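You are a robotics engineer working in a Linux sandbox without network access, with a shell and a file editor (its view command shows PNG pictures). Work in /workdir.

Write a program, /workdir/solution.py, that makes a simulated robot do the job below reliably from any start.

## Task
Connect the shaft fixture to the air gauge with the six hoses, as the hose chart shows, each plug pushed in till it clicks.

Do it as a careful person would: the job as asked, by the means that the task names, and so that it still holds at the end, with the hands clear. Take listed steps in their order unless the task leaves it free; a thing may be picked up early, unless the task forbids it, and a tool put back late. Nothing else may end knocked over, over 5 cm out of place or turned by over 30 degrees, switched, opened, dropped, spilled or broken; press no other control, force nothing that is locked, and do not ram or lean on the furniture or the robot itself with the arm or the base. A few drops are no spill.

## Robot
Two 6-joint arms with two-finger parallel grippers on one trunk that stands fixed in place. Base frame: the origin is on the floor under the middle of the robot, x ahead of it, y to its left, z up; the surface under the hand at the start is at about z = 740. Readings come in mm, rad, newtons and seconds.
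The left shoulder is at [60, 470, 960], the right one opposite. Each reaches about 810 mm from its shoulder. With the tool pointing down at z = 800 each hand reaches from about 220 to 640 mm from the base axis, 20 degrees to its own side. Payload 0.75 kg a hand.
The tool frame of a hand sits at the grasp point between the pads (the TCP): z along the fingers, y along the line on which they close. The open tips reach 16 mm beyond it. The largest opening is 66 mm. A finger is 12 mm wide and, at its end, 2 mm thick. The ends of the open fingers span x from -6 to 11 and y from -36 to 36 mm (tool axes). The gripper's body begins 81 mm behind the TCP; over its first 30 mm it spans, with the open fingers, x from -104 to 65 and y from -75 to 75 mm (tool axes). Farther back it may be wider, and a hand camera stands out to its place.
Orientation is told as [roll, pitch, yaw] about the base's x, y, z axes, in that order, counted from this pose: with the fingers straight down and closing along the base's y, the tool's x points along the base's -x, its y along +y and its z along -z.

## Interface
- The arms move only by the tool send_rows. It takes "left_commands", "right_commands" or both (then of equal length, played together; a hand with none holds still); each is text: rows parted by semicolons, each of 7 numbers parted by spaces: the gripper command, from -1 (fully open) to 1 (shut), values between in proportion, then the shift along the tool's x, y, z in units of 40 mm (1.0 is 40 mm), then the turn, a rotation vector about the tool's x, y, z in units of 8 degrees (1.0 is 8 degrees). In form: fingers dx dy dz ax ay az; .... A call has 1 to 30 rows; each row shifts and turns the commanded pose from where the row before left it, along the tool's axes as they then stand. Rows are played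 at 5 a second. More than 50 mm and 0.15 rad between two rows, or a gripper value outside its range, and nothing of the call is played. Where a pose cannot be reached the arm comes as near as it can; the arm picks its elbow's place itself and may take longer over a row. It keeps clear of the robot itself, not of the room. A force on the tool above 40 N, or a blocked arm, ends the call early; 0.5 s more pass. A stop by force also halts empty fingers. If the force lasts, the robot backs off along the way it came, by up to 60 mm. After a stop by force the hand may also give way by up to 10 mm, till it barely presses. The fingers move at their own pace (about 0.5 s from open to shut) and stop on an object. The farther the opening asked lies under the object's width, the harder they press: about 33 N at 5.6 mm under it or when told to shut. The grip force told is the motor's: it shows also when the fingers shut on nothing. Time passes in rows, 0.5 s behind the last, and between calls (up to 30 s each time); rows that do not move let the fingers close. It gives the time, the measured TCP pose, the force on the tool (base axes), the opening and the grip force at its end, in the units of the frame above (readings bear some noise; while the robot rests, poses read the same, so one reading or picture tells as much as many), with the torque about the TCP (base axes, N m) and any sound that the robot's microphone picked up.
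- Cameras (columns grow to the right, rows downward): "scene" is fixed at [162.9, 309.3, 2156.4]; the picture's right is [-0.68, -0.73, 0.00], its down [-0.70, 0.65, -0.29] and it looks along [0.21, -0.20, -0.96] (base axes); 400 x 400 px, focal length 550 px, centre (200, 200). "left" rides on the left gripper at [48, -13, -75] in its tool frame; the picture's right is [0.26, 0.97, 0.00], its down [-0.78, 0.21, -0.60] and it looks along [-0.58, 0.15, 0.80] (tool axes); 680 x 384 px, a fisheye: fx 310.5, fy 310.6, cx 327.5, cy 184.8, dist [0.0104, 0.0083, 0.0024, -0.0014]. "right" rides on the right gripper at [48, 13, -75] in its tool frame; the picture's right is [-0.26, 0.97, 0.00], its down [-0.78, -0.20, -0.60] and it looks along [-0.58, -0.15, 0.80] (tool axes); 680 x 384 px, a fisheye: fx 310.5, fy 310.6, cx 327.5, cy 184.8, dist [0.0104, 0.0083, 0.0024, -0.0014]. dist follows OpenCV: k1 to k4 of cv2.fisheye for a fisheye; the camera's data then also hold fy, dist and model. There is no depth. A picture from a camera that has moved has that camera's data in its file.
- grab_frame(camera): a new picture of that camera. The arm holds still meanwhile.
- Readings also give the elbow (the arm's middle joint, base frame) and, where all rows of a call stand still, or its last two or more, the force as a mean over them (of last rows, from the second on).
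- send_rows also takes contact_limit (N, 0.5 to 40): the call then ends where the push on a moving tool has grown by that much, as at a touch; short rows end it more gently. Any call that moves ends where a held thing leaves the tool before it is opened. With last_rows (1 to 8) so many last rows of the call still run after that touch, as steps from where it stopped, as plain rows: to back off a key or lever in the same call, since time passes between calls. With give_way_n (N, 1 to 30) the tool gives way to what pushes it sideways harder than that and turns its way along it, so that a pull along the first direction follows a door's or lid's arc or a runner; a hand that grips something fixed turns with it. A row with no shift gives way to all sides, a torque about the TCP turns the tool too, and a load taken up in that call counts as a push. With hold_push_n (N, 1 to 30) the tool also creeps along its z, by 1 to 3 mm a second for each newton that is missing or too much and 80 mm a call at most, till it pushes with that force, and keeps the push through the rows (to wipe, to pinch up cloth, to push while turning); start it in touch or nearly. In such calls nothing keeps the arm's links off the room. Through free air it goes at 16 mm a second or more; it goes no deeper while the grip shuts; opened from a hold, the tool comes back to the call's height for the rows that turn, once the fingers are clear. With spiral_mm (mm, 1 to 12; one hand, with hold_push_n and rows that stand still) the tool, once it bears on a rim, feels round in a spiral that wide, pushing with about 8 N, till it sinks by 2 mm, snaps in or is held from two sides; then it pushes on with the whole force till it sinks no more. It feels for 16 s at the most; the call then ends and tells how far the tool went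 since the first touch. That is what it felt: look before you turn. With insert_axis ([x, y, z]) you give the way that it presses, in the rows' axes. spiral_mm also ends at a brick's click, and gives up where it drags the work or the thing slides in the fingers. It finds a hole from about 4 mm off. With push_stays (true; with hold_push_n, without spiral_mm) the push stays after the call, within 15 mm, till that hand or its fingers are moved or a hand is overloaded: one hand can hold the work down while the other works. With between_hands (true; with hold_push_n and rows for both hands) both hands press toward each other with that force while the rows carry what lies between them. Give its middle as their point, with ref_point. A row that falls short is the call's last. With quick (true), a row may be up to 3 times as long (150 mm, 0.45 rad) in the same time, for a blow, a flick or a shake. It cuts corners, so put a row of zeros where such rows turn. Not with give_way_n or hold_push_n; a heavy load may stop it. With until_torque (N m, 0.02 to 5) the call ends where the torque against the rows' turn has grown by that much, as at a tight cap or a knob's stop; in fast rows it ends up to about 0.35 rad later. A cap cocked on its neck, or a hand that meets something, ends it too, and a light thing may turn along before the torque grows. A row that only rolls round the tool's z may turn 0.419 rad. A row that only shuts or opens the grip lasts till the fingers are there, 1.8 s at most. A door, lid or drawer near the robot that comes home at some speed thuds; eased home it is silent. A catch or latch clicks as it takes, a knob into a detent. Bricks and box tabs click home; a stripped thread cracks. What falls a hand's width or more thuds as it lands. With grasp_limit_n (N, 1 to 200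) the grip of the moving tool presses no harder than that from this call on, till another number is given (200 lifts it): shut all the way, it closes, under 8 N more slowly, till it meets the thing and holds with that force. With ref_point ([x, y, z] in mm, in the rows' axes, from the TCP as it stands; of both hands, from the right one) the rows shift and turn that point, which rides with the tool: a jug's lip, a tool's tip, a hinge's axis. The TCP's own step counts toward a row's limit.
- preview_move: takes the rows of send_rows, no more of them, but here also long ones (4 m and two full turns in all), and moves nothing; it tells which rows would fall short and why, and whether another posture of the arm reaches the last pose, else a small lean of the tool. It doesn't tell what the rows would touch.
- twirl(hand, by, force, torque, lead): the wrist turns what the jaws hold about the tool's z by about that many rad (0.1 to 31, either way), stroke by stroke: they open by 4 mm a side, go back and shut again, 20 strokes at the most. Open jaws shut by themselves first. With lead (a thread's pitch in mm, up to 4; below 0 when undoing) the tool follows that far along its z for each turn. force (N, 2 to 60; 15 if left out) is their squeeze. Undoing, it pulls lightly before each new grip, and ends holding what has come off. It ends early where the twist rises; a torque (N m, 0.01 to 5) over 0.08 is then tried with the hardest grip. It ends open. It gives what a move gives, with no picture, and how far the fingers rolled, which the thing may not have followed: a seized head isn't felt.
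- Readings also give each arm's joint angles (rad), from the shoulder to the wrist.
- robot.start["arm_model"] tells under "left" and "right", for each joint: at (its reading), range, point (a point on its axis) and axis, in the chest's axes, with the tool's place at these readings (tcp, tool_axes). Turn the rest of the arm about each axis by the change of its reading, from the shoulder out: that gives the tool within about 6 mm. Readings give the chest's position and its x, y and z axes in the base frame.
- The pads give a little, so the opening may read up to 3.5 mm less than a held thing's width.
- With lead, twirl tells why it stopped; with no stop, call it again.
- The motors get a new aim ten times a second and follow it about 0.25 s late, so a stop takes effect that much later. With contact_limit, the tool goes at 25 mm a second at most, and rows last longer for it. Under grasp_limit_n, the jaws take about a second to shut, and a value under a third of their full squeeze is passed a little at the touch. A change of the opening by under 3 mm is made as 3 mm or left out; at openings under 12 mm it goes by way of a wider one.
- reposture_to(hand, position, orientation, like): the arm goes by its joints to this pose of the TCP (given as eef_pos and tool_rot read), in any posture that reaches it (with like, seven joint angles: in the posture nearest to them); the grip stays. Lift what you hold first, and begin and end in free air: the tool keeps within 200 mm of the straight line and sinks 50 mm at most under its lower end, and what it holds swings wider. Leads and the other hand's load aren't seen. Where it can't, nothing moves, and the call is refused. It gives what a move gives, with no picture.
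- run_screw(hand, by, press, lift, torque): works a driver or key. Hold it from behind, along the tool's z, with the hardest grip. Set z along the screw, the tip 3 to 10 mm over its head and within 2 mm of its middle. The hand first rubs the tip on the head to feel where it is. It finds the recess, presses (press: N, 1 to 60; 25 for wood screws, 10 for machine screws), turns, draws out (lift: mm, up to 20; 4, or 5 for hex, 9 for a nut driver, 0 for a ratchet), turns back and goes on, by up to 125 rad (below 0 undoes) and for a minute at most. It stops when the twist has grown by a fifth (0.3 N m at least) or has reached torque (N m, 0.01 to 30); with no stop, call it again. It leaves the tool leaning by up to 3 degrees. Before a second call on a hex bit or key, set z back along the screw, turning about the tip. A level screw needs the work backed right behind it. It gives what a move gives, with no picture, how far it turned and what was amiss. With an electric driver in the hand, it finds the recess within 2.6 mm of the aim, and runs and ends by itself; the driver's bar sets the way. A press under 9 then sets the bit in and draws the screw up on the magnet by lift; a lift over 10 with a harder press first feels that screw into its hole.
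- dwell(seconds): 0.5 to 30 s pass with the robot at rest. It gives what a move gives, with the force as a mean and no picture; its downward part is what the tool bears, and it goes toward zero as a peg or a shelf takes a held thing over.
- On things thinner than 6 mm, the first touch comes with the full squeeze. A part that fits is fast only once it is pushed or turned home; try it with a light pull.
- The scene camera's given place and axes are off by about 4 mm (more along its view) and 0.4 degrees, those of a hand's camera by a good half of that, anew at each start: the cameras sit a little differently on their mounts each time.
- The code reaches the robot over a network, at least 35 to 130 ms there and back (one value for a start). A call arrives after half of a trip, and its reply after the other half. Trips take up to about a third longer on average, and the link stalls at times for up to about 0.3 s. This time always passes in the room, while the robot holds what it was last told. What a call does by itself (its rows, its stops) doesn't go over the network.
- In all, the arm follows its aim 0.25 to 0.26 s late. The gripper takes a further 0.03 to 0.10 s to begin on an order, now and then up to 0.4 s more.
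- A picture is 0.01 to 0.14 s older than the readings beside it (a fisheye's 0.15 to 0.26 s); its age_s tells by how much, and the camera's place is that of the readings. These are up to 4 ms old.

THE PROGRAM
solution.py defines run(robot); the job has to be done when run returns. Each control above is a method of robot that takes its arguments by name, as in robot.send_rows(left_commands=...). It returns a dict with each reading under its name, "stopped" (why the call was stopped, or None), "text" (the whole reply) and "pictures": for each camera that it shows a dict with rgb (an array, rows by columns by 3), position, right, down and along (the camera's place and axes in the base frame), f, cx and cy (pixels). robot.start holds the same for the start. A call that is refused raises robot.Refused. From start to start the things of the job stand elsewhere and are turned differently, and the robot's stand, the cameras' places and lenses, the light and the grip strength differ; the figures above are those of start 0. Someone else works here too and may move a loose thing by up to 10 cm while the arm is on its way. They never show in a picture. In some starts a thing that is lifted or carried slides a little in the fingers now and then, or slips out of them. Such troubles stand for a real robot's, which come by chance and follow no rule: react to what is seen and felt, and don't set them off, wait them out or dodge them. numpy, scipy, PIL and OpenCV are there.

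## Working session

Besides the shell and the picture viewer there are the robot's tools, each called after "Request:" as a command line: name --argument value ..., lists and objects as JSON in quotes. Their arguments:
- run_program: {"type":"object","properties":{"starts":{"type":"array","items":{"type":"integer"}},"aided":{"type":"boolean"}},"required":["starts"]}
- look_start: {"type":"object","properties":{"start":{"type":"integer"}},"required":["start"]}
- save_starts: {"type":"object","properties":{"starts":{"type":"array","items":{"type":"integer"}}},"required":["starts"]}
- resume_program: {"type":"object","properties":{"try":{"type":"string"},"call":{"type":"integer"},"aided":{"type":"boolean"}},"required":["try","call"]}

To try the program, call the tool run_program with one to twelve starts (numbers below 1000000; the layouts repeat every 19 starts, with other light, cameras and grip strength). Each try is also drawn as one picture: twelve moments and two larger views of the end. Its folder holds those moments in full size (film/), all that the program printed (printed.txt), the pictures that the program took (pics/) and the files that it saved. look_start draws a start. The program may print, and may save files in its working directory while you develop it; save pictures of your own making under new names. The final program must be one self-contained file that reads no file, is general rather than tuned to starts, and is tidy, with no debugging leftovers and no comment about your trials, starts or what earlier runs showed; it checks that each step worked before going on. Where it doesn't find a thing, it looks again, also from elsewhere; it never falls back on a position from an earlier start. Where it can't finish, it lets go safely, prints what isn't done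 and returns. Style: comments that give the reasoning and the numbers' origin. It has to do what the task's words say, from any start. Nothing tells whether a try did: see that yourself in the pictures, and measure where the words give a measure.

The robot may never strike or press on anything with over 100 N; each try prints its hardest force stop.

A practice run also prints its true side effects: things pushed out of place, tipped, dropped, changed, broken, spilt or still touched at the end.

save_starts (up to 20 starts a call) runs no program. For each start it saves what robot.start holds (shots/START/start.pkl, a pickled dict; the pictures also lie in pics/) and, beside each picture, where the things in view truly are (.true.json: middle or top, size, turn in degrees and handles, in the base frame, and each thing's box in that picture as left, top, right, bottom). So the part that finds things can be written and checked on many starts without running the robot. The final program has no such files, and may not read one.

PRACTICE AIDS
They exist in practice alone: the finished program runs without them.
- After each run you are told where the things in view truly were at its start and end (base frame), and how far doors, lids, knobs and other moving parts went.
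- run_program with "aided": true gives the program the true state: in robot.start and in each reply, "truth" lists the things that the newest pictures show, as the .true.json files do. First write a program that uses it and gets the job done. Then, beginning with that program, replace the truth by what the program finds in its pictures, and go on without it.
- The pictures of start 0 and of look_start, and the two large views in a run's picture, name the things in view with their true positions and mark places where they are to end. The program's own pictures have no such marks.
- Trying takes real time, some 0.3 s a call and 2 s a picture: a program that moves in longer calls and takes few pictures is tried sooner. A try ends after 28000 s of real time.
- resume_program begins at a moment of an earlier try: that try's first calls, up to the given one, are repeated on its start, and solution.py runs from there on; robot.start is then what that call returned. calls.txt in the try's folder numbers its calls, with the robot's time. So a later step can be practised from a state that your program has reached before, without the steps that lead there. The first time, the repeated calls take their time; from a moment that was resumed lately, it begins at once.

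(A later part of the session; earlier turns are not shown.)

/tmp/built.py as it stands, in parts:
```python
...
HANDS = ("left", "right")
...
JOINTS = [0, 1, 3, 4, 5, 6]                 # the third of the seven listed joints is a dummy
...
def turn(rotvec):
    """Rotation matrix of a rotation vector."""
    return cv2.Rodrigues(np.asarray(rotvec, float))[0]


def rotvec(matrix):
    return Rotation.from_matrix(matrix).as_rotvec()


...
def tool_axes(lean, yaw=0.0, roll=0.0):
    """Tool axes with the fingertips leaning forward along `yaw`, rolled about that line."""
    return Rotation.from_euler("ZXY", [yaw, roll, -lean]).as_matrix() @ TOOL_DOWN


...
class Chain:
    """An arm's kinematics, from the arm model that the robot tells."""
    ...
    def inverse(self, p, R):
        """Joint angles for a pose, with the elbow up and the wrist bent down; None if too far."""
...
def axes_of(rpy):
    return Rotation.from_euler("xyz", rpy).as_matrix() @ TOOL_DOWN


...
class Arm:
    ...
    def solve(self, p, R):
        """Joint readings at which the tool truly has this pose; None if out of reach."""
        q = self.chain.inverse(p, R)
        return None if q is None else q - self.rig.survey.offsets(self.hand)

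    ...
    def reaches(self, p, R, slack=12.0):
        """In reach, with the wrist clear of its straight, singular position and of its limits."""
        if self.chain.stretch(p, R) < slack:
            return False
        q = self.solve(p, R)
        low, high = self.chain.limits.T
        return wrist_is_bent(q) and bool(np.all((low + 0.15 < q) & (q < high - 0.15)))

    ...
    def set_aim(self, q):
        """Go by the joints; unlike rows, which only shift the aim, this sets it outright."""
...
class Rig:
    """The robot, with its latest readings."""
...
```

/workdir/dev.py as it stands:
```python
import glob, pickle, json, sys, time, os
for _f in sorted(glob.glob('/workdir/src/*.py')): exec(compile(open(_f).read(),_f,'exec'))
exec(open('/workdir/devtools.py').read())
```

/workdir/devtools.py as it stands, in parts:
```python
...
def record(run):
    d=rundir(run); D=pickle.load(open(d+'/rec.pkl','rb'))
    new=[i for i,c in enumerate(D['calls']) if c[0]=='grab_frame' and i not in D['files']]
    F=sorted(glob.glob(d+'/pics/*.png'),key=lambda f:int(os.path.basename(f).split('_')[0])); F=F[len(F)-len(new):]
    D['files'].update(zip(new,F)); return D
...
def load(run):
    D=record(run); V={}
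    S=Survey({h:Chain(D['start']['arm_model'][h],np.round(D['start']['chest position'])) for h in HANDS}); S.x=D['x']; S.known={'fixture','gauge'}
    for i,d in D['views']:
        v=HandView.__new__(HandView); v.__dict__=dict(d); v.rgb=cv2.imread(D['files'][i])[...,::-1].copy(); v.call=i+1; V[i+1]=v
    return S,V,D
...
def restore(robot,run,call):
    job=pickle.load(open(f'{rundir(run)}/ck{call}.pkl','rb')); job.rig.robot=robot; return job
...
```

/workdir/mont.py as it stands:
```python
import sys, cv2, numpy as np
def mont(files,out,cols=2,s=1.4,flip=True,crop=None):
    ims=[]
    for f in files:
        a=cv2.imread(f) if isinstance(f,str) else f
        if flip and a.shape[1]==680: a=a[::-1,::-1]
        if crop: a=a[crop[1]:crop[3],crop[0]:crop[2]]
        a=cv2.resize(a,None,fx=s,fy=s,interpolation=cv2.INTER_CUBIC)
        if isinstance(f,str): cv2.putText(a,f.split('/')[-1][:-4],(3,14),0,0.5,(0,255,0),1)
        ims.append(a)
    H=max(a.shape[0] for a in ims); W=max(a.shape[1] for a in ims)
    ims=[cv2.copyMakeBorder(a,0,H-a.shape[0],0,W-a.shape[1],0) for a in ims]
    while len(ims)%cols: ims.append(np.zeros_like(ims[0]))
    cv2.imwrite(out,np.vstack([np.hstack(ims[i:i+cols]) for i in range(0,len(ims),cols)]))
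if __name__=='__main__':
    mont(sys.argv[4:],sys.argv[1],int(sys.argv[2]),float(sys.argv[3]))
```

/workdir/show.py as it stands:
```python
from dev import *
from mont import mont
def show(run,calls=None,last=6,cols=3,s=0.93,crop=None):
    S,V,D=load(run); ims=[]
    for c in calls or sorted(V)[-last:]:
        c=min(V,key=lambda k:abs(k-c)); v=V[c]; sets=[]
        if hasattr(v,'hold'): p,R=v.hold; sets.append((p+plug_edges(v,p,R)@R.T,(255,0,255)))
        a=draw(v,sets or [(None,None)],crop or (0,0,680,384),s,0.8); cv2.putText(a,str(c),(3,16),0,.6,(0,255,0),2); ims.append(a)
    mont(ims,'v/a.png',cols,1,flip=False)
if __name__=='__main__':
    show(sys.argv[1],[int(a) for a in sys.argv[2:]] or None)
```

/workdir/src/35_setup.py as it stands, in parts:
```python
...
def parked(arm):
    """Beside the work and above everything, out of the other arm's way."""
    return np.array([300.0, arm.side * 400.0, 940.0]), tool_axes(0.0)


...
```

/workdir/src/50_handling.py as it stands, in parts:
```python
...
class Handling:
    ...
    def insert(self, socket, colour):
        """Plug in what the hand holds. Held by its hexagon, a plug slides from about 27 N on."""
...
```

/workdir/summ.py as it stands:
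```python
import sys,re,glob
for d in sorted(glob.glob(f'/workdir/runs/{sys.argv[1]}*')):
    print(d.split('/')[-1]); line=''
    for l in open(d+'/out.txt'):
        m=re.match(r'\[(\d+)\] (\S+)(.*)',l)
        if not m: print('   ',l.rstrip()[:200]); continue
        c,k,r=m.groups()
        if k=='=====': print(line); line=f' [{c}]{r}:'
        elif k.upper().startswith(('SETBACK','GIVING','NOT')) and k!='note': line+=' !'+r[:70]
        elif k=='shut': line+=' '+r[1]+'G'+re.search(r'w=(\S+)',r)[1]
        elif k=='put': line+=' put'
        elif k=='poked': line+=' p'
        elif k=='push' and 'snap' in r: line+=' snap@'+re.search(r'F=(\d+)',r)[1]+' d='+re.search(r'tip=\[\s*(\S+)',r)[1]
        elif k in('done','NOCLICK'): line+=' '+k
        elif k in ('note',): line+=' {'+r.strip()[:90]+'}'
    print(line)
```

```bash
cd /workdir && awk -F'[][]' '($2>=520 && $2<=600) || ($2>=660 && $2<=706) || ($2>=880 && $2<=903) || ($2>=933 && $2<=945)' runs/035_start76/out.txt | grep -v " scan \| ===== " | sed 's/(the readings are from after the stop); the commanded pose is now the measured one//; s/the force on the tool passed its limit//' | cut -c1-150
```

```text
[521] above r t=891 err=[ 0.9 -0.7 -0.6] crowded=1 F=[-5.2, -4.8, 2.3] w=2.4 
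[523] down r t=894 err=[2.6 1.4 5.1] F=[-5.6, -5.5, 12.1] w=19.8 
[525] pressed r t=898 err=[2.6 0.8 4.8] F=[0.3, -2.1, 4.9] w=19.6 
[526] shut r t=900 err=[2.5 0.8 4.8] F=[-3.3, -3.9, 5.8] w=14.4 
[529] Setback: stopped in row 10 (right hand):  at 40 N .
[531] put r t=909 err=[-10.6  38.8  11.9] at=[ 444.1 -215.4  747. ] yaw=1.6 F=[-0.2, 15.4, 2.3] w=14.4 
[535] note 6 [445, -224] -35
[538] note tug [424, -210] -32
[542] above r t=926 err=[-2.4  3.4 -3.1] crowded=0 F=[-5.4, -4.5, 1.9] w=1.2 
[545] above r t=930 err=[-1.8  3.8 -4.9] crowded=0 F=[-3.0, -3.0, 2.1] w=1.2 
[548] above r t=934 err=[-1.2  7.2 -7.2] crowded=0 F=[-4.5, -3.3, 1.5] w=1.2 
[548] Setback: something is in the fingers' way.
[552] note 6 [442, -225] -37
[554] grasp [ 442.8 -224.3  747.1] -36 0 0.94
[558] above r t=950 err=[  3.3  10.9 -10. ] crowded=0 F=[-4.6, -4.1, 2.7] w=1.6 
[558] Setback: something is in the fingers' way.
[562] note 6 [426, -244] -49
[564] grasp [ 426.3 -244.3  747. ] -50 0 0.98
[568] above r t=966 err=[  6.6  12.3 -10.6] crowded=0 F=[-4.1, -4.0, 2.2] w=1.4 
[568] Setback: something is in the fingers' way.
[572] note 6 [411, -258] -54
[575] note tug [397, -237] -54
[579] above r t=984 err=[ 9.8 16.  -7.8] crowded=0 F=[-4.3, -3.7, 1.7] w=1.8 
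[579] Setback: something is in the fingers' way.
[583] note 6 [411, -258] -56
[591] grasp [ 411.4 -257.9  746.9] -57 0 0.88
[595] above r t=1008 err=[ 12.4  14.5 -11.7] crowded=0 F=[1.4, 1.0, 2.0] w=2.0 
[595] Setback: something is in the fingers' way.
[599] note 6 [398, -267] -62
[660] shut l t=1114 err=[ 1.5 -1.3  0.1] F=[-4.8, 2.7, 4.4] w=14.4 
[663] put l t=1121 err=[ 0.  -0.6  0.9] at=[405. -55. 747.] yaw=-40.1 F=[-4.5, 8.7, 5.2] w=14.4 
[669] note 4 [401, -57] -79
[678] grasp [400.8 -56.  747.2] -74 0 0.91
[682] above r t=1152 err=[-13.9   6.2   1.9] crowded=0 F=[-6.0, -9.8, 1.3] w=2.2 
[682] Setback: something is in the fingers' way.
[690] note 4 [400, -55] -74
[694] grasp [400.2 -54.1 748.6] -73 -11 0.97
[698] above r t=1181 err=[-2.6  2.3 -3.2] crowded=0 F=[-5.9, -9.0, 2.1] w=2.8 
[701] above r t=1185 err=[-2.4  1.7 -4.5] crowded=0 F=[-5.7, -9.8, 1.2] w=2.8 
[704] above r t=1189 err=[-1.   0.7 -7.8] crowded=0 F=[-5.3, -8.7, 2.3] w=2.8 
[704] Setback: something is in the fingers' way.
[881] above r t=1544 err=[  5.8   8.1 -16.8] crowded=0 F=[-4.5, -9.1, 4.0] w=1.6 
[881] Setback: something is in the fingers' way.
[883] note order ['gre'] 0
[887] note 3 [549, -398] -27
[891] Setback: stopped in row 3 (right hand):  at 98 N .
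[894] Setback: stopped in row 3 (right hand):  at 53 N .
[897] Setback: stopped in row 3 (right hand):  at 53 N .
[900] Setback: stopped in row 3 (right hand):  at 74 N .
[903] Setback: stopped in row 3 (right hand):  at 44 N .
[933] Setback: stopped in row 3 (right hand):  at 40 N .
[935] Setback: stopped in row 2 (right hand):  at 51 N .
[936] note REFUSED
[936] Setback: stopped in row 2 (right hand):  at 168 N .
[937] note REFUSED
[937] Setback: stopped in row 2 (right hand):  at 157 N .
[940] Setback: stopped in row 18 (right hand):  at 40 N .
[943] Setback: stopped in row 3 (right hand):  at 49 N .
[944] note order ['bla', 'yel', 'gre'] 0.1
[945] note REFUSED
[945] Setback: stopped in row 3 (right hand):  at 43 N .
```

```bash
cd /workdir && python show.py 035_start76 516 538 553 672 886 889 905 952 1000
```

```text
(no output)
```

View /workdir/v/a.png

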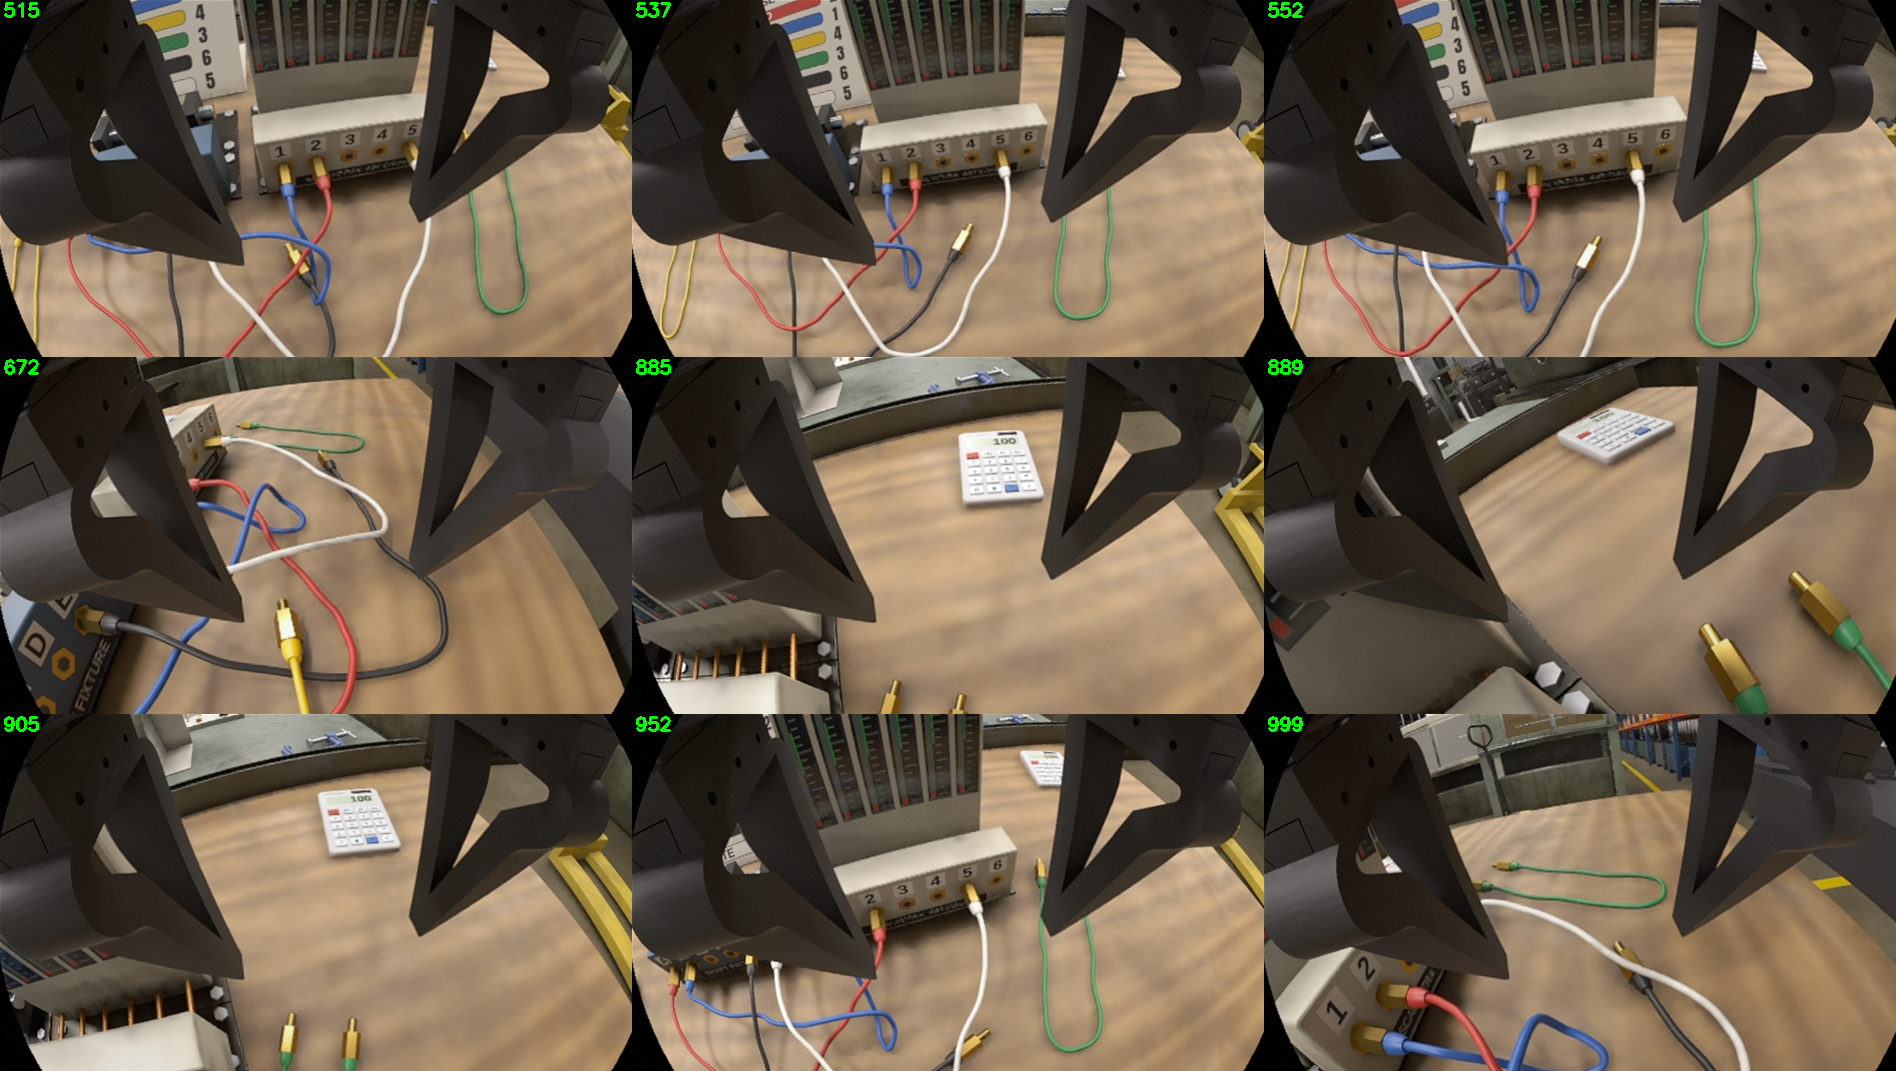

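```bash
cd /workdir && python - <<'E'
from dev import *
D=record('035_start76')
for i in (527,528,529,935,936,937):
    n,k,r=D['calls'][i-1]
    print(i,n,{a:(b if not isinstance(b,str) else len(b.split(';'))) if not isinstance(b,list) else np.round(b,3).tolist() for a,b in k.items()}); print('   ',r['right_eef_pos'],r['right_tool_rot'],r['right_force'],r['stopped'])
print(D['calls'][527][2]['text'][:900]); print(D['calls'][528][2]['text'][:500])
# all stops and what the reposture after them did
import collections
for d in sorted(glob.glob('runs/02[89]_*')+glob.glob('runs/035_*')):
    try: C=pickle.load(open(d+'/rec.pkl','rb'))['calls']
    except Exception: continue
    o=[]
    for i,(n,k,r) in enumerate(C[:-1]):
        if n=='send_rows' and r['stopped']:
            n2,k2,r2=C[i+1]; o.append((i+1,'F' if 'force' in r['stopped'] else 'B' if 'blocked' in r['stopped'] else 'L', n2[:3], (r2['stopped'] or '')[:40]))
    bad=[x for x in o if x[3] or x[2]!='rep']
    if o: print(d[5:],len(o),bad[:5])
E
```

```text
527 send_rows {'right_commands': 4}
    [410.5, -137.5, 780.4] [0.03, -0.501, 0.361] [12.5, 6.4, 0.0] None
528 send_rows {'right_commands': 15}
    [415.3, -153.6, 832.7] [0.021, -0.534, 0.368] [0.9, 4.0, -4.1] stopped in row 10 (right hand): the force on the tool passed its limit at 40 N (the readings are from after the stop); the commanded pose is now the measured one
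529 reposture_to {'hand': 1, 'position': [418.359, -149.081, 843.805], 'like': [0.812, 0.384, 0.0, 1.969, -0.613, 0.351, 0.969], 'orientation': [0.034, -0.556, 0.361]}
    [413.2, -150.8, 832.7] [0.024, -0.532, 0.372] [0.0, 0.7, -3.9] None
935 reposture_to {'hand': 1, 'position': [569.22, -295.393, 822.034], 'like': [0.531, 0.979, 0.0, 0.897, -0.559, 1.637, 1.998], 'orientation': [-0.051, -0.65, -1.519]}
    [548.2, -299.5, 827.1] [-0.056, -0.723, -1.538] [-18.2, -10.4, 0.0] stopped (right hand): the force on the tool passed its limit at 125 N (the readings are from after the stop); the commanded pose is now the measured one
936 send_rows {'right_commands': 22}
    [548.4, -296.2, 821.0] [0.07, -0.785, -1.71] [-22.6, -9.8, -0.6] stopped in row 2 (right hand): the force on the tool passed its limit at 168 N (the readings are from after the stop); the commanded pose is now the measured one
937 send_rows {'right_commands': 23}
    [550.2, -293.3, 820.0] [0.19, -0.81, -1.848] [-5.5, -2.5, 2.4] stopped in row 2 (right hand): the force on the tool passed its limit at 157 N (the readings are from after the stop); the commanded pose is now the measured one
clock: 904.2
left_eef_pos: [295.4, 405.7, 942.5]
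left_tool_rot: [-0.01, 0.021, 0.009]
left_force: [1.0, -1.7, -0.1]
left_wrist_torque: [-0.02, 0.04, 0.02]
left_width: 65.8
left_gripper_force: 0.1
left_joint angles: [0.253, -0.283, 0.0, 2.274, 0.017, 1.169, 0.255]
left_elbow: [35.0, 477.1, 1265.1]
right_eef_pos: [415.3, -153.6, 832.7]
right_tool_rot: [0.021, -0.534, 0.368]
right_force: [0.9, 4.0, -4.1]
right_wrist_torque: [-0.09, 0.09, 0.01]
right_width: 14.4
right_gripper_force: 30.9
right_joint angles: [0.812, 0.384, 0.0, 1.969, -0.613, 0.351, 0.969]
right_elbow: [175.2, -349.1, 1216.0]
right joints allow a turn about the tool's z of: [2.094, -4.014]
chest position: [0.3, 0.1, 960.1]
chest axes: [[1.0, -0.0001, -0.0002], [0.0001, 1.0, -0.0002], [0.0002, 0.0002, 1.0]]
stops so far: 3, the hardest at 40 N
stopped in row 10 (right hand): the force on the tool passed its limit at 40 N (the 
clock: 905.0
left_eef_pos: [295.3, 405.8, 942.5]
left_tool_rot: [-0.01, 0.021, 0.009]
left_force: [1.6, -0.4, -0.9]
left_wrist_torque: [0.02, 0.05, 0.02]
left_width: 65.8
left_gripper_force: 0.1
left_joint angles: [0.253, -0.283, 0.0, 2.274, 0.017, 1.169, 0.255]
left_elbow: [35.0, 477.1, 1265.1]
right_eef_pos: [413.2, -150.8, 832.7]
right_tool_rot: [0.024, -0.532, 0.372]
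right_force: [0.0, 0.7, -3.9]
right_wrist_torque: [0.15, -0.01, 0.05]
right_width: 14.4
right_gripper_force: 31.3
right_joint 
028_start50 2 []
029_start35 1 []
029_start38 1 []
029_start44 1 []
029_start48 4 []
029_start55 1 []
035_start105 16 []
035_start109 1 []
035_start124 1 []
035_start143 1 []
035_start76 28 [(890, 'F', 'rep', 'stopped (right hand): the force on the t'), (893, 'F', 'rep', 'stopped (right hand): the force on the t'), (896, 'F', 'rep', 'stopped (right hand): the force on the t'), (899, 'F', 'rep', 'stopped (right hand): the force on the t'), (902, 'F', 'rep', 'stopped (right hand): the force on the t')]
035_start79 1 []
035_start86 1 []
035_start88 3 []
```

```bash
cd /workdir && cat > aimchk.py <<'E'
from dev import *
run,hand,a,b=sys.argv[1],sys.argv[2],int(sys.argv[3]),int(sys.argv[4]); every=int(sys.argv[5]) if len(sys.argv)>5 else 1
D=record(run); ch=Chain(D['start']['arm_model'][hand],np.round(D['start']['chest position']))
aim=None
for i,(n,k,r) in enumerate(D['calls'],1):
    if n=='reposture_to' and k['hand']==hand: aim=np.array(k['position']),axes_of(k['orientation'])
    elif n=='send_rows' and hand+'_commands' in k:
        for row in k[hand+'_commands'].split(';'):
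            x=np.array(row.split(),float); aim=aim[0]+aim[1]@x[1:4]*40,aim[1]@turn(np.radians(8*x[4:]))
    else: continue
    if a<=i<=b and i%every==0:
        q=np.array(r[hand+'_joint angles'])[JOINTS]; qa=ch.inverse(*aim)
        extra=[l for l in r['text'].split('\n') if not l.startswith(('left','right','chest','clock','stops so'))]
        print(i,n[:3],len(k.get(hand+'_commands','').split(';')),None if qa is None else (1000*(qa-q)).round().astype(int),q.round(2),' '.join(extra)[:150])
E
python aimchk.py 035_start76 right 524 560
```

```text
524 sen 12 [ 3 -1 -5  8  6 -7] [ 0.81  0.62  1.8  -0.6   0.33  0.96] 
525 sen 2 [ 3 -8 -9  3  3 -2] [ 0.81  0.62  1.8  -0.59  0.33  0.96] 
526 sen 5 [ 3 -8 -9  3  3 -2] [ 0.81  0.62  1.8  -0.59  0.33  0.96] 
527 sen 4 [ 21 -23  25  16   5  -1] [ 0.84  0.53  1.92 -0.74  0.29  1.14] 
528 sen 15 [-306   25   46 -114   41   83] [ 0.81  0.38  1.97 -0.61  0.35  0.97] stopped in row 10 (right hand): the force on the tool passed its limit at 40 N (the readings are from after the stop); the commanded pose is now the m
529 rep 1 [ -4 -18  -8  -7   1   5] [ 0.82  0.38  1.97 -0.6   0.35  0.96] 
530 sen 7 [-78   1  12 -17  25  30] [ 0.8   0.5   1.94 -0.73  0.35  1.24] 
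531 sen 8 [-74   5  12   5  30   0] [ 0.8   0.54  1.93 -0.82  0.31  1.34] 
532 sen 4 [-99   5  19   7  37   2] [ 0.83  0.54  1.93 -0.82  0.31  1.34] 
533 sen 4 [  36   20 -108  151  160  -62] [ 0.82  0.36  2.1  -0.86  0.22  1.31] 
534 sen 5 [  50   20 -109  160  170  -50] [ 0.8   0.19  2.25 -0.88  0.11  1.23] 
536 sen 11 [  35   90 -160  -31  113  162] [0.71 0.08 1.83 0.02 1.13 0.52] 
538 sen 9 [  20   52 -134   64  163   18] [ 0.86  0.44  1.93 -0.6   0.64  1.7 ] 
539 sen 2 [  19   48 -130   65  157   11] [ 0.86  0.45  1.92 -0.6   0.64  1.7 ] 
540 sen 3 [   8   47 -130   71  161    8] [ 0.85  0.49  1.91 -0.62  0.6   1.72] 
541 sen 4 [   6   46 -127   75  155    5] [ 0.84  0.52  1.9  -0.63  0.59  1.73] 
542 sen 4 [   9   43 -121   74  155    0] [ 0.84  0.54  1.89 -0.64  0.58  1.74] 
543 sen 3 [  17   29 -136   73  161   -2] [ 0.85  0.5   1.9  -0.62  0.61  1.73] 
544 sen 4 [   5   49 -134   76  164    2] [ 0.85  0.52  1.9  -0.63  0.58  1.73] 
545 sen 4 [  10   44 -123   73  155    9] [ 0.84  0.55  1.88 -0.64  0.58  1.73] 
546 sen 3 [  18   25 -133   74  163    2] [ 0.85  0.51  1.89 -0.62  0.61  1.72] 
547 sen 4 [   6   44 -123   71  151    8] [ 0.85  0.53  1.88 -0.63  0.6   1.73] 
548 sen 4 [   7   41 -122   76  160    1] [ 0.84  0.56  1.87 -0.64  0.57  1.74] 
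549 sen 3 [   7   41 -122   76  155    1] [ 0.84  0.56  1.87 -0.64  0.58  1.74] 
550 sen 6 [  20   45 -137   57  164   14] [ 0.87  0.43  1.9  -0.56  0.68  1.69] 
551 sen 12 [  31   52 -135  -45  106  156] [0.63 0.18 1.8  0.04 1.06 0.43] 
553 sen 12 [  15   64 -148   58  160   15] [ 0.87  0.46  1.85 -0.62  0.74  1.78] 
555 sen 2 [  15   62 -146   66  159    2] [ 0.87  0.46  1.85 -0.63  0.74  1.8 ] 
556 sen 4 [   8   46 -124   71  154    0] [ 0.83  0.55  1.84 -0.66  0.65  1.8 ] 
557 sen 4 [   6   39 -120   75  153   -8] [ 0.82  0.58  1.82 -0.68  0.63  1.82] 
558 sen 4 [   5   36 -116   83  154  -10] [ 0.81  0.6   1.81 -0.7   0.62  1.82] 
559 sen 3 [   5   36 -114   83  149  -10] [ 0.81  0.6   1.81 -0.7   0.62  1.82] 
560 sen 6 [  15   36 -132   65  162   -3] [ 0.86  0.47  1.84 -0.62  0.73  1.77] 
```

```bash
cd /workdir && cat > aim2.py <<'E'
from dev import *
run,hand,a,b=sys.argv[1],sys.argv[2],int(sys.argv[3]),int(sys.argv[4])
D=record(run); aim=None; t=0
for i,(n,k,r) in enumerate(D['calls'],1):
    dt=r['clock']-t; t=r['clock']
    if n=='reposture_to' and k['hand']==hand: aim=np.array(k['position']),axes_of(k['orientation'])
    elif n=='send_rows' and hand+'_commands' in k:
        for row in k[hand+'_commands'].split(';'):
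            x=np.array(row.split(),float); aim=aim[0]+aim[1]@x[1:4]*40,aim[1]@turn(np.radians(8*x[4:]))
    else: continue
    if a<=i<=b:
        p,R=np.array(r[hand+'_eef_pos']),axes_of(r[hand+'_tool_rot'])
        print(i,f'{dt:.1f}s',p,'aim-p',(aim[0]-p).round(1),np.degrees(rotvec(aim[1]@R.T)).round(1),'F',r[hand+'_force'],r[hand+'_width'])
        if len(sys.argv)>5 and i==int(sys.argv[5]): print(k, r['text'][-300:], [x for x in r if x not in D['calls'][5][2]])
E
python aim2.py 035_start76 right 527 539 533
```

```text
Traceback (most recent call last):
  File "/workdir/aim2.py", line 5, in <module>
    dt=r['clock']-t; t=r['clock']
       ~^^^^^^^^^
KeyError: 'clock'
```

```bash
cd /workdir && sed -i "s/    dt=r\['clock'\]-t; t=r\['clock'\]/    dt=r.get('clock',t)-t; t+=dt/" aim2.py && python aim2.py 035_start76 right 527 539 533
```

```text
527 1.5s [ 410.5 -137.5  780.4] aim-p [-12.    2.1   3.5] [0.1 0.5 0.4] F [12.5, 6.4, 0.0] 14.4
528 2.4s [ 415.3 -153.6  832.7] aim-p [  62.6 -142.6  -23.8] [ -5.7   1.7 -17.8] F [0.9, 4.0, -4.1] 14.4
529 0.8s [ 413.2 -150.8  832.7] aim-p [ 5.2  1.7 11.1] [ 1.  -1.1 -0.3] F [0.0, 0.7, -3.9] 14.4
530 2.1s [ 421.  -160.1  789.8] aim-p [ 19.5 -37.3  -3.8] [-1.4  0.5 -5.8] F [-0.6, 14.7, 1.8] 14.4
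531 2.1s [ 423.7 -159.8  776.5] aim-p [ 16.3 -37.3  -6.9] [-2.   1.  -5.3] F [-0.2, 15.4, 2.3] 14.4
532 2.0s [ 417.7 -147.   778.4] aim-p [ 22.3 -50.1  -8.8] [-2.7  1.3 -7. ] F [1.0, 3.0, 0.2] 54.0
533 1.3s [ 391.6 -159.9  820.2] aim-p [ 8.5 12.  11.1] [-2.1  0.8 -5.5] F [3.7, 3.5, -4.9] 54.4
{'right_commands': '-0.66667 0.02850 0.71389 -0.49082 -0.39287 -0.17427 -0.30537;-0.66667 -0.01398 0.74005 -0.45110 -0.39287 -0.17427 -0.30537;-0.66667 -0.01386 0.01371 -0.37498 0.00295 -0.00949 0.00153;-0.66667 -0.01436 0.01316 -0.37499 0.00329 -0.00937 0.00171'} joint angles: [0.824, 0.356, 0.0, 2.098, -0.859, 0.215, 1.312]
right_elbow: [169.0, -351.9, 1219.9]
right joints allow a turn about the tool's z of: [1.745, -4.363]
chest position: [0.1, -0.0, 960.1]
chest axes: [[1.0, 0.0, 0.0], [0.0, 1.0, 0.0], [0.0, 0.0, 1.0]]
stops so far: 3, the hardest at 40 N ['clock', 'left_eef_pos', 'left_tool_rot', 'left_force', 'left_wrist_torque', 'left_width', 'left_gripper_force', 'left_joint angles', 'left_elbow', 'right_eef_pos', 'right_tool_rot', 'right_force', 'right_wrist_torque', 'right_width', 'right_gripper_force', 'right_joint angles', 'right_elbow', "right joints allow a turn about the tool's z of", 'chest position', 'chest axes', 'stops so far']
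534 1.6s [ 368.3 -177.3  851.2] aim-p [ 9.7 13.7 11.8] [-1.9  1.  -6.3] F [4.2, 4.0, -2.4] 66.0
536 3.6s [ 353.5 -215.1  958.8] aim-p [12.1 21.4  9.9] [-2.4  1.3 -6.7] F [-4.7, -4.6, -0.5] 66.0
538 2.8s [ 393.9 -185.9  806.9] aim-p [ 6.4 12.6  7.4] [-2.5  1.3 -5.9] F [-2.7, -4.4, 2.1] 66.0
539 1.4s [ 393.7 -185.8  805.9] aim-p [ 6.6 12.5  8.4] [-2.3  1.2 -5.7] F [-4.4, -4.7, 1.4] 1.2
```

```bash
cd /workdir && cat > aim3.py <<'E'
from dev import *
allm=[]
for d in sorted(sum((glob.glob(f'runs/{a}*') for a in sys.argv[1:]),[])):
    try: D=pickle.load(open(d+'/rec.pkl','rb'))
    except Exception: continue
    ch={h:Chain(D['start']['arm_model'][h],np.round(D['start']['chest position'])) for h in HANDS}; aim={}; out=[]; bad={h:False for h in HANDS}; opens=[]; w={h:66 for h in HANDS}; lag={}
    for i,(n,k,r) in enumerate(D['calls'],1):
        if n=='grab_frame': continue
        h=k.get('hand') or list(k)[0].split('_')[0]
        if n=='reposture_to': aim[h]=np.array(k['position']),axes_of(k['orientation'])
        else:
            for row in k[h+'_commands'].split(';'):
                x=np.array(row.split(),float); aim[h]=aim[h][0]+aim[h][1]@x[1:4]*40,aim[h][1]@turn(np.radians(8*x[4:]))
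            if r[h+'_width']>w[h]+5 and 3<w[h]<17 and lag[h]>24: opens.append((i,round(lag[h])))
            if r[h+'_width']>60 and not r['stopped'] and not x[1:].any():
                qa=ch[h].inverse(*aim[h])
                if qa is not None:
                    m=1000*(qa-np.array(r[h+'_joint angles'])[JOINTS])-[0,-20,-6,-2,0,0]; b=np.abs(m).max()>40
                    if b and not bad[h]: out.append((i,h[0],m.round().astype(int).tolist()))
                    bad[h]=b
                    if not b: allm.append(m)
        w[h]=r[h+'_width']; lag[h]=np.linalg.norm(aim[h][0]-r[h+'_eef_pos']-[0,0,8])
    if out or opens: print(d[5:],out[:3],'opened with lag',opens[:6])
print(len(allm),np.percentile(np.abs(allm),[50,99,99.9,100],axis=0).round())
E
python aim3.py 028 029 035
```

```text
028_start37 [(27, 'l', [1, 29, -45, 3, 12, 6]), (327, 'r', [2, 24, -57, 4, 36, 8]), (363, 'l', [4, 27, -45, 3, 18, -8])] opened with lag []
028_start41 [(66, 'r', [-3, -20, 55, 7, -39, 2]), (337, 'r', [3, 38, -67, -2, 27, 7])] opened with lag []
028_start45 [(256, 'l', [-5, 25, -42, 6, 23, 1])] opened with lag []
028_start47 [(222, 'r', [-4, 33, -56, 0, 25, 4]), (457, 'l', [0, 32, -54, 0, 26, 4]), (508, 'l', [1, 18, -46, 3, 21, 6])] opened with lag []
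028_start49 [(334, 'r', [1, 32, -58, 2, 24, 4]), (463, 'l', [1, 35, -57, 2, 24, 6]), (567, 'r', [4, 24, -43, 2, 15, -7])] opened with lag []
028_start50 [(417, 'r', [3, 28, -52, 3, 24, 3]), (421, 'r', [-1, 33, -61, 4, 25, 2])] opened with lag [(410, 40)]
028_start52 [(321, 'l', [-3, 30, -44, 4, 18, 3])] opened with lag []
029_start35 [(396, 'l', [3, -26, 49, 4, -23, 7]), (638, 'l', [3, -24, 50, 4, -23, 15])] opened with lag []
029_start43 [(401, 'r', [-8, 39, -63, 7, 27, -3]), (456, 'l', [-2, 23, -43, 6, 23, 6]), (596, 'r', [-4, 36, -62, 7, 23, -14])] opened with lag []
029_start44 [(526, 'r', [3, -46, 51, 3, -23, 5])] opened with lag [(557, 83)]
029_start46 [(185, 'l', [4, 28, -55, 3, 32, 4]), (462, 'r', [6, -20, 47, 3, -28, 7])] opened with lag [(514, 25)]
029_start48 [(1033, 'l', [1, -25, 40, -3, -18, 3])] opened with lag []
029_start50 [(584, 'r', [-4, 24, -43, 9, 18, -5]), (594, 'r', [4, 30, -51, 2, 21, 5])] opened with lag []
029_start55 [(740, 'r', [8, 34, -49, -3, 24, -3])] opened with lag []
035_start105 [(68, 'r', [3, 31, -54, 1, 22, 6])] opened with lag [(749, 74), (824, 74)]
035_start107 [(668, 'l', [2, 29, -51, -1, 24, 8])] opened with lag [(485, 53), (503, 25)]
035_start109 [(68, 'r', [1, 23, -41, 4, 14, 2])] opened with lag []
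035_start124 [(749, 'l', [-9, 20, -43, 9, 28, -2])] opened with lag []
035_start73 [(70, 'r', [8, 40, -72, -1, 30, 7]), (288, 'r', [-1, 25, -41, 1, 16, -4]), (602, 'r', [5, 28, -47, 5, 20, 2])] opened with lag []
035_start75 [(376, 'l', [0, 29, -55, 6, 25, -10])] opened with lag []
035_start76 [(68, 'r', [1, 30, -50, 1, 21, 3]), (260, 'l', [-1, 33, -50, 4, 21, 2]), (461, 'r', [-6, 25, -42, 4, 19, -2])] opened with lag [(492, 29), (493, 30), (532, 43), (736, 27), (1107, 26), (1257, 27)]
035_start79 [(158, 'l', [65, -8, 2, 13, 10, 54])] opened with lag [(156, 71), (278, 31), (364, 32), (583, 32), (627, 34)]
035_start86 [(27, 'l', [3, 40, -65, 3, 25, 8]), (87, 'l', [3, 28, -42, 4, 15, 2])] opened with lag []
035_start88 [(805, 'l', [5, 27, -47, 6, 19, 6]), (909, 'l', [5, 28, -48, 4, 21, 5]), (961, 'l', [5, 27, -49, 5, 22, 5])] opened with lag [(1634, 35), (1682, 45)]
035_start90 [(68, 'r', [-1, 25, -47, 5, 24, 6]), (544, 'r', [49, -38, 82, 13, -28, 53]), (1090, 'l', [3, 45, -55, -4, 18, 11])] opened with lag [(710, 35), (824, 40), (895, 35), (922, 36), (975, 34), (1019, 30)]
5093 [[ 4. 11.  9.  3.  5.  5.]
 [16. 26. 35. 16. 23. 20.]
 [22. 38. 39. 24. 37. 30.]
 [25. 40. 40. 39. 40. 36.]]
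```

```bash
cd /workdir && python summ.py 035_start90 | cut -c1-170 | sed -n 10,34p
```

```text
 [320] red: {A [401, 77] 48} lG14.5 p snap@23 d=16.8 done
 [353] red: {2 [440, -33] 69} rG14.5 ! the plug sits badly in the fingers. put
 [383] red: {2 [435, -10] 65} rG14.5 p p snap@25 d=15.1 done {order ['yel', 'gre'] 0.0}
 [433] yellow: {4 [466, 138] -7} lG14.5 put
 [454] yellow: {C [476, 193] 20} lG14.5 p snap@25 d=15.9 done
 [495] yellow: {4 [424, -49] -37} rG11.3 ! the fingers did not close on the yellow plug.
 [509] yellow: {4 [427, -53] -38} rG12.0 ! the plug sits badly in the fingers. put
 [530] yellow: {4 [344, -106] -79} {tug [339, -81] -79} rG3.2
 [544] yellow: {4 [272, -110] -93} rG14.5 p p p p p p ! the plug does not enter socket 4. put
 [713] yellow: {4 [278, -188] -105} ! something is in the fingers' way.
 [729] yellow: {4 [277, -188] -104} ! the yellow hose is out of reach.
 [733] yellow: {4 [277, -188] -105} ! something is in the fingers' way.
 [743] yellow: {4 [277, -188] -103} ! something is in the fingers' way.
 [753] yellow: {4 [278, -188] -102} {tug [284, -163] -102} ! something is in the fingers' way.
 [764] yellow: {4 [277, -188] -104} ! something is in the fingers' way.
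 [774] yellow: {4 [277, -188] -105} ! something is in the fingers' way.
 [784] yellow: {4 [277, -188] -105} {tug [284, -163] -102} ! something is in the fingers' way. {order ['gre'] 0}
 [798] green: {3 [388, -376] 21} rG12.7 ! the plug sits badly in the fingers. put
 [827] green: {3 [404, -341] 10} ! something is in the fingers' way.
 [838] green: {3 [404, -341] 13} {tug [379, -347] 7} ! something is in the fingers' way.
 [855] green: {3 [404, -341] 10} ! something is in the fingers' way.
 [871] green: {3 [404, -341] 9} ! something is in the fingers' way.
 [881] green: {3 [404, -341] 9} {tug [379, -346] 9} rG3.2
 [897] green: {3 [350, -367] 22} rG14.5 put
 [925] green: {3 [489, -371] -2} ! something is in the fingers' way.
```

```bash
cd /workdir && python aim2.py 035_start90 right 539 548; python aimchk.py 035_start90 right 539 546 | cut -c1-200;  python aim2.py 035_start79 left 154 163; python aim2.py 029_start44 right 555 561;python aim2.py 029_start44 left 555 561 | head -7
```

```text
539 2.0s [335.8 -66.7 761.8] aim-p [ 1.9 -1.6  1.7] [ 0.3 -0.5 -0.4] F [0.9, 3.6, 4.5] 25.1
540 1.8s [335.4 -67.4 760.8] aim-p [ 2.3 -0.9  2.7] [ 0.5 -0.4 -0.5] F [0.7, 4.2, 3.5] 3.2
541 2.0s [263.4 -70.  763.2] aim-p [-29.5   5.9  13.9] [ 2.3 -0.7  0.1] F [4.0, 9.2, -3.8] 3.0
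542 1.7s [263.2 -69.6 763.6] aim-p [-29.3   5.5  13.5] [ 2.  -0.7  0.2] F [4.1, 8.1, -4.2] 25.1
543 1.4s [286.8 -53.5 804.6] aim-p [-27.8   8.   15.3] [ 2.3 -0.7  0.3] F [-1.2, -3.8, -2.5] 25.1
544 1.6s [309.4 -38.  843.3] aim-p [-26.5   4.    9. ] [ 1.2 -0.6  0.3] F [-4.4, -11.3, 0.4] 66.0
545 4.1s [330.9 -88.1 927.9] aim-p [-28.3  -2.1  13.5] [ 1.7 -0.8  0.2] F [4.9, 8.9, -0.3] 66.0
547 2.6s [ 301.8 -101.1  929.7] aim-p [-28.5   0.1  11.4] [ 1.8 -0.7 -0.1] F [5.0, 7.4, 0.2] 66.0
539 sen 7 [ -4 -11  14  -2 -10   9] [ 1.1   0.93  1.15 -0.32  1.35  2.5 ] 
540 sen 5 [ -4 -11  10  -2  -7   9] [ 1.1   0.93  1.15 -0.32  1.35  2.5 ] 
541 sen 9 [ 59 -68  69  18 -30  59] [ 1.22  0.83  1.36 -0.29  1.29  2.63] 
542 sen 4 [ 59 -64  67  16 -26  59] [ 1.22  0.83  1.36 -0.28  1.29  2.63] 
543 sen 4 [ 56 -65  59  15 -23  52] [ 1.19  0.83  1.2  -0.29  1.44  2.57] 
544 sen 5 [ 49 -58  76  11 -28  53] [ 1.16  0.85  1.02 -0.3   1.57  2.51] 
545 sen 17 [ 48 -89  93   3 -32  47] [ 0.98  0.43  1.42 -0.07  1.29  0.93] 
154 1.8s [298.   99.9 761.2] aim-p [ 3.4 -0.   1.1] [-0.4 -0.1  0.2] F [-0.9, -4.2, 9.5] 3.5
155 1.9s [266.   94.6 765. ] aim-p [-64.6 -28.6   7.9] [-2.   0.1 -2.6] F [18.0, -2.2, -8.3] 3.4
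156 1.6s [266.3  94.7 765.4] aim-p [-64.9 -28.7   7.5] [-2.   0.4 -2.7] F [18.2, -3.8, -3.7] 25.3
157 1.5s [283.1  90.2 807. ] aim-p [-26.5 -18.9  12.6] [-2.3 -0.9 -0.3] F [0.6, 0.5, -4.2] 25.3
158 1.5s [301.8  88.6 839. ] aim-p [-26.2 -17.7  13.4] [-2.2 -1.1 -0.5] F [0.4, 1.5, -3.7] 65.4
159 3.4s [292.5 119.3 934.3] aim-p [-26.6  -8.9   6.9] [-1.1 -0.5 -0.1] F [4.3, -6.3, -0.8] 65.4
161 3.9s [325.3 414.8 947.2] aim-p [-27.6  -8.7   0.2] [ 0.1 -0.6 -0.1] F [4.4, -2.5, 0.5] 65.4
555 1.8s [462.8  -5.9 766.2] aim-p [-6.3  6.3  9.5] [ 0.9 -0.3  0.5] F [0.4, -1.2, 3.6] 3.6
556 2.4s [437.1 -13.9 790.9] aim-p [-72.4  39.3  -1.4] [0.2 1.9 6.2] F [26.1, 6.1, 1.3] 3.8
557 1.5s [366.2  24.8 781.7] aim-p [-1.5  0.6  7.8] [ 0.6 -0.6  0. ] F [0.0, 2.5, 1.2] 24.8
558 1.4s [351.7  16.3 817.9] aim-p [-3.3  3.8 21.5] [ 1.7 -1.1  0.6] F [4.1, 9.2, -3.0] 24.8
559 1.6s [340.4   9.  845.8] aim-p [-2.9  3.7 20.3] [ 1.5 -1.1  0.4] F [4.8, 8.8, -2.1] 65.9
560 2.6s [426.7 -34.2 932.4] aim-p [-1.2  2.3 12.1] [ 1.3 -1.1 -0.1] F [-10.9, -12.3, -2.7] 65.9
```

```bash
cd /workdir && python - <<'E'
from dev import *
import dev; sys.modules['dev']=dev
S=[];B=[]
for d in sorted(glob.glob('runs/029_*')+glob.glob('runs/035_*')):
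    if d[-2:] in('76','90','79'): continue
    for f in glob.glob(d+'/ck*.pkl'):
        j=pickle.load(open(f,'rb'))
        for a in j.arms: S.append(a.sag); B.append(a.band)
print((1000*np.percentile(S,[0,1,50,99,100],axis=0)).round()); print((1000*np.percentile(B,[0,50,100],axis=0)).round())
E
cat > solution.py <<'E'
import sys; sys.path.insert(0,'/workdir')
from dev import *
def run(robot):
    rig=Rig(robot); f=open('out.txt','w'); res=[]
    for arm in rig.arms.values(): arm.set_aim(arm.solve(*parked(arm)))
    arm=rig.arms['right']
    def row(a,b): return "-1 "+" ".join(f"{x:.5f}" for x in np.r_[(b[0]-a[0])@a[1]/40,np.degrees(rotvec(a[1].T@b[1]))/8])
    for y in (-300,-200,-100,0):
      for yaw in (-90,-45,0,45,90):
        for lean in (0,25):
            R=tool_axes(np.radians(lean),np.radians(yaw)); P=[(np.array([380.,y,860]),R)]+[(np.array([x,y,765.]),R) for x in range(380,170,-15)]
            ok=[arm.reaches(*p,5) for p in P[1:]]
            r=robot.preview_move(right_commands=';'.join(row(a,b) for a,b in zip([arm.aim]+P,P)))
            res.append((y,yaw,lean,ok,{k:v for k,v in r.items() if k!='pictures'}))
    pickle.dump(res,open('res.pkl','wb'))
E
```

```text
[[ -22.  -41. -135.  -12.  -20.  -67.]
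 [ -10.  -34.  -99.   -9.  -12.  -35.]
 [  -0.  -18.   -9.   -2.   -0.   -0.]
 [   6.   26.   12.   24.   36.    8.]
 [   9.   51.   18.   37.   65.   11.]]
[[ 3.  3.  3.  2.  2.  2.]
 [ 6. 10.  8.  2.  2.  2.]
 [13. 15. 19.  2.  2.  2.]]
```

Request:
resume_program --try "035_start90" --call 1

```text
start 90: the program crashed; ended at 2 s after 0 calls; force stops 0; side effects: none; picture: runs/036_start90/film.png
truly, at the start (base frame, mm): red air hose middle [299.0, 1.0, 746.0]; red hose plug middle [401.0, 83.0, 747.0], turned -43.0 degrees; red hose plug middle [427.0, 37.0, 747.0], turned 29.0 degrees; blue air hose middle [282.0, -209.0, 743.0]; blue hose plug middle [403.0, -158.0, 747.0], turned -164.0 degrees; blue hose plug middle [416.0, -213.0, 747.0], turned 176.0 degrees; yellow air hose middle [337.0, 188.0, 743.0]; yellow hose plug middle [469.0, 197.0, 747.0], turned 173.0 degrees; yellow hose plug middle [461.0, 142.0, 747.0], turned 172.0 degrees; green air hose middle [278.0, -446.0, 743.0]; green hose plug middle [389.0, -373.0, 747.0], turned -151.0 degrees; green hose plug middle [409.0, -426.0, 747.0], turned -165.0 degrees; black air hose middle [301.0, -9.0, 744.0]; black hose plug middle [436.0, -17.0, 747.0], turned 159.0 degrees; black hose plug middle [415.0, -72.0, 747.0], turned -3.0 degrees; white air hose middle [357.0, -295.0, 743.0]
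truly, at the end (base frame, mm): red air hose middle [299.0, 1.0, 746.0]; red hose plug middle [401.0, 83.0, 747.0], turned -43.0 degrees; red hose plug middle [427.0, 37.0, 747.0], turned 29.0 degrees; blue air hose middle [282.0, -209.0, 743.0]; blue hose plug middle [403.0, -158.0, 747.0], turned -164.0 degrees; blue hose plug middle [416.0, -213.0, 747.0], turned 176.0 degrees; yellow air hose middle [337.0, 188.0, 743.0]; yellow hose plug middle [469.0, 197.0, 747.0], turned 173.0 degrees; yellow hose plug middle [461.0, 142.0, 747.0], turned 172.0 degrees; green air hose middle [278.0, -446.0, 743.0]; green hose plug middle [389.0, -373.0, 747.0], turned -151.0 degrees; green hose plug middle [409.0, -426.0, 747.0], turned -165.0 degrees; black air hose middle [301.0, -9.0, 744.0]; black hose plug middle [436.0, -17.0, 747.0], turned 159.0 degrees; black hose plug middle [415.0, -72.0, 747.0], turned -3.0 degrees; white air hose middle [357.0, -295.0, 743.0]
Traceback (most recent call last):
  File "solution.py", line 4, in run
    rig=Rig(robot); f=open('out.txt','w'); res=[]
  File "/workdir/src/30_arm.py", line 209, in __init__
    self.arms = {hand: Arm(self, hand) for hand in HANDS}
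                       ~~~^^^^^^^^^^^^
  File "/workdir/src/30_arm.py", line 48, in __init__
    camera = Camera(rig.robot.start["pictures"][hand])
                    ~~~~~~~~~~~~~~~~~~~~~~~~~~~^^^^^^
KeyError: 'left'
```

```bash
cd /workdir && cp old/solution_030.py solution.py; d=$(ls -d runs/03[6-9]*_start90 | tail -1); python - $d <<'E'
import pickle,sys,re
R=pickle.load(open(sys.argv[1]+'/res.pkl','rb'))
print(R[24][:4],R[24][4]['text'][:700]); 
E
```

```text
Traceback (most recent call last):
  File "<stdin>", line 2, in <module>
FileNotFoundError: [Errno 2] No such file or directory: 'runs/036_start90/res.pkl'
```

```bash
cd /workdir && python - <<'E'
from dev import *
S=[]
for d in sorted(glob.glob('runs/028_*')+glob.glob('runs/029_*')+glob.glob('runs/035_*')):
    o=[];s=[]
    for f in sorted(glob.glob(d+'/ck*.pkl'),key=lambda f:int(f.split('ck')[-1][:-4])):
        j=pickle.load(open(f,'rb'))
        for a in j.arms:
            s.append(a.sag)
            if np.abs(1000*a.sag-[0,-20,-6,-2,0,0]).max()>25: o.append((f.split('/')[-1],a.hand,(1000*a.sag).round().tolist()))
    if o: print(d,len(o),o[0])
    else: S+=s
print((1000*np.percentile(S,[0,1,50,99,100],axis=0)).round())
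E
ls runs/035_start90/ck* | sort -V | head -2
cat > solution.py <<'E'
import sys; sys.path.insert(0,'/workdir')
from dev import *
def run(robot):
    job=restore(robot,'035_start90',int(sorted(glob.glob('/workdir/runs/035_start90/ck*'),key=os.path.getmtime)[0].split('ck')[-1][:-4])); rig=job.rig; rig.readings=robot.start; res=[]
    for arm in rig.arms.values(): arm.set_aim(arm.solve(*parked(arm)))
    arm=rig.arms['right']
    def row(a,b): return "-1 "+" ".join(f"{x:.5f}" for x in np.r_[(b[0]-a[0])@a[1]/40,np.degrees(rotvec(a[1].T@b[1]))/8])
    for y in (-300,-200,-100,0):
      for yaw in (-90,-45,0,45,90):
        for lean in (0,25):
            R=tool_axes(np.radians(lean),np.radians(yaw)); P=[(np.array([380.,y,860]),R)]+[(np.array([x,y,765.]),R) for x in range(380,170,-15)]
            ok=[arm.reaches(*p,5) for p in P[1:]]
            r=robot.preview_move(right_commands=';'.join(row(a,b) for a,b in zip([arm.aim]+P,P)))
            res.append((y,yaw,lean,ok,{k:v for k,v in r.items() if k!='pictures'}))
    pickle.dump(res,open('res.pkl','wb'))
E
```

```text
runs/028_start35 18 ('ck136.pkl', 'right', [53.0, -50.0, 41.0, 2.0, -1.0, 14.0])
runs/028_start47 1 ('ck659.pkl', 'right', [-2.0, -9.0, -32.0, -1.0, 5.0, -3.0])
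runs/028_start50 1 ('ck414.pkl', 'right', [-19.0, 6.0, -7.0, -2.0, -3.0, -1.0])
runs/029_start43 3 ('ck402.pkl', 'right', [-3.0, -8.0, -32.0, 1.0, 6.0, -2.0])
runs/035_start73 1 ('ck603.pkl', 'right', [1.0, -6.0, -33.0, -0.0, 6.0, 5.0])
runs/035_start76 65 ('ck550.pkl', 'right', [13.0, 14.0, -42.0, 8.0, 11.0, 1.0])
runs/035_start79 15 ('ck178.pkl', 'left', [34.0, -10.0, -2.0, 4.0, 6.0, 10.0])
runs/035_start88 15 ('ck1660.pkl', 'right', [-5.0, 5.0, -38.0, 2.0, 8.0, -6.0])
runs/035_start90 52 ('ck713.pkl', 'right', [40.0, -65.0, 102.0, -53.0, -38.0, 80.0])
[[-22. -41. -28. -12. -18. -12.]
 [ -8. -34. -21.  -9. -10.  -8.]
 [ -0. -18.  -9.  -2.  -0.  -0.]
 [  6.  -9.  11.   5.   7.   8.]
 [  8.  -7.  18.   8.  12.  11.]]
runs/035_start90/ck66.pkl
runs/035_start90/ck85.pkl
```

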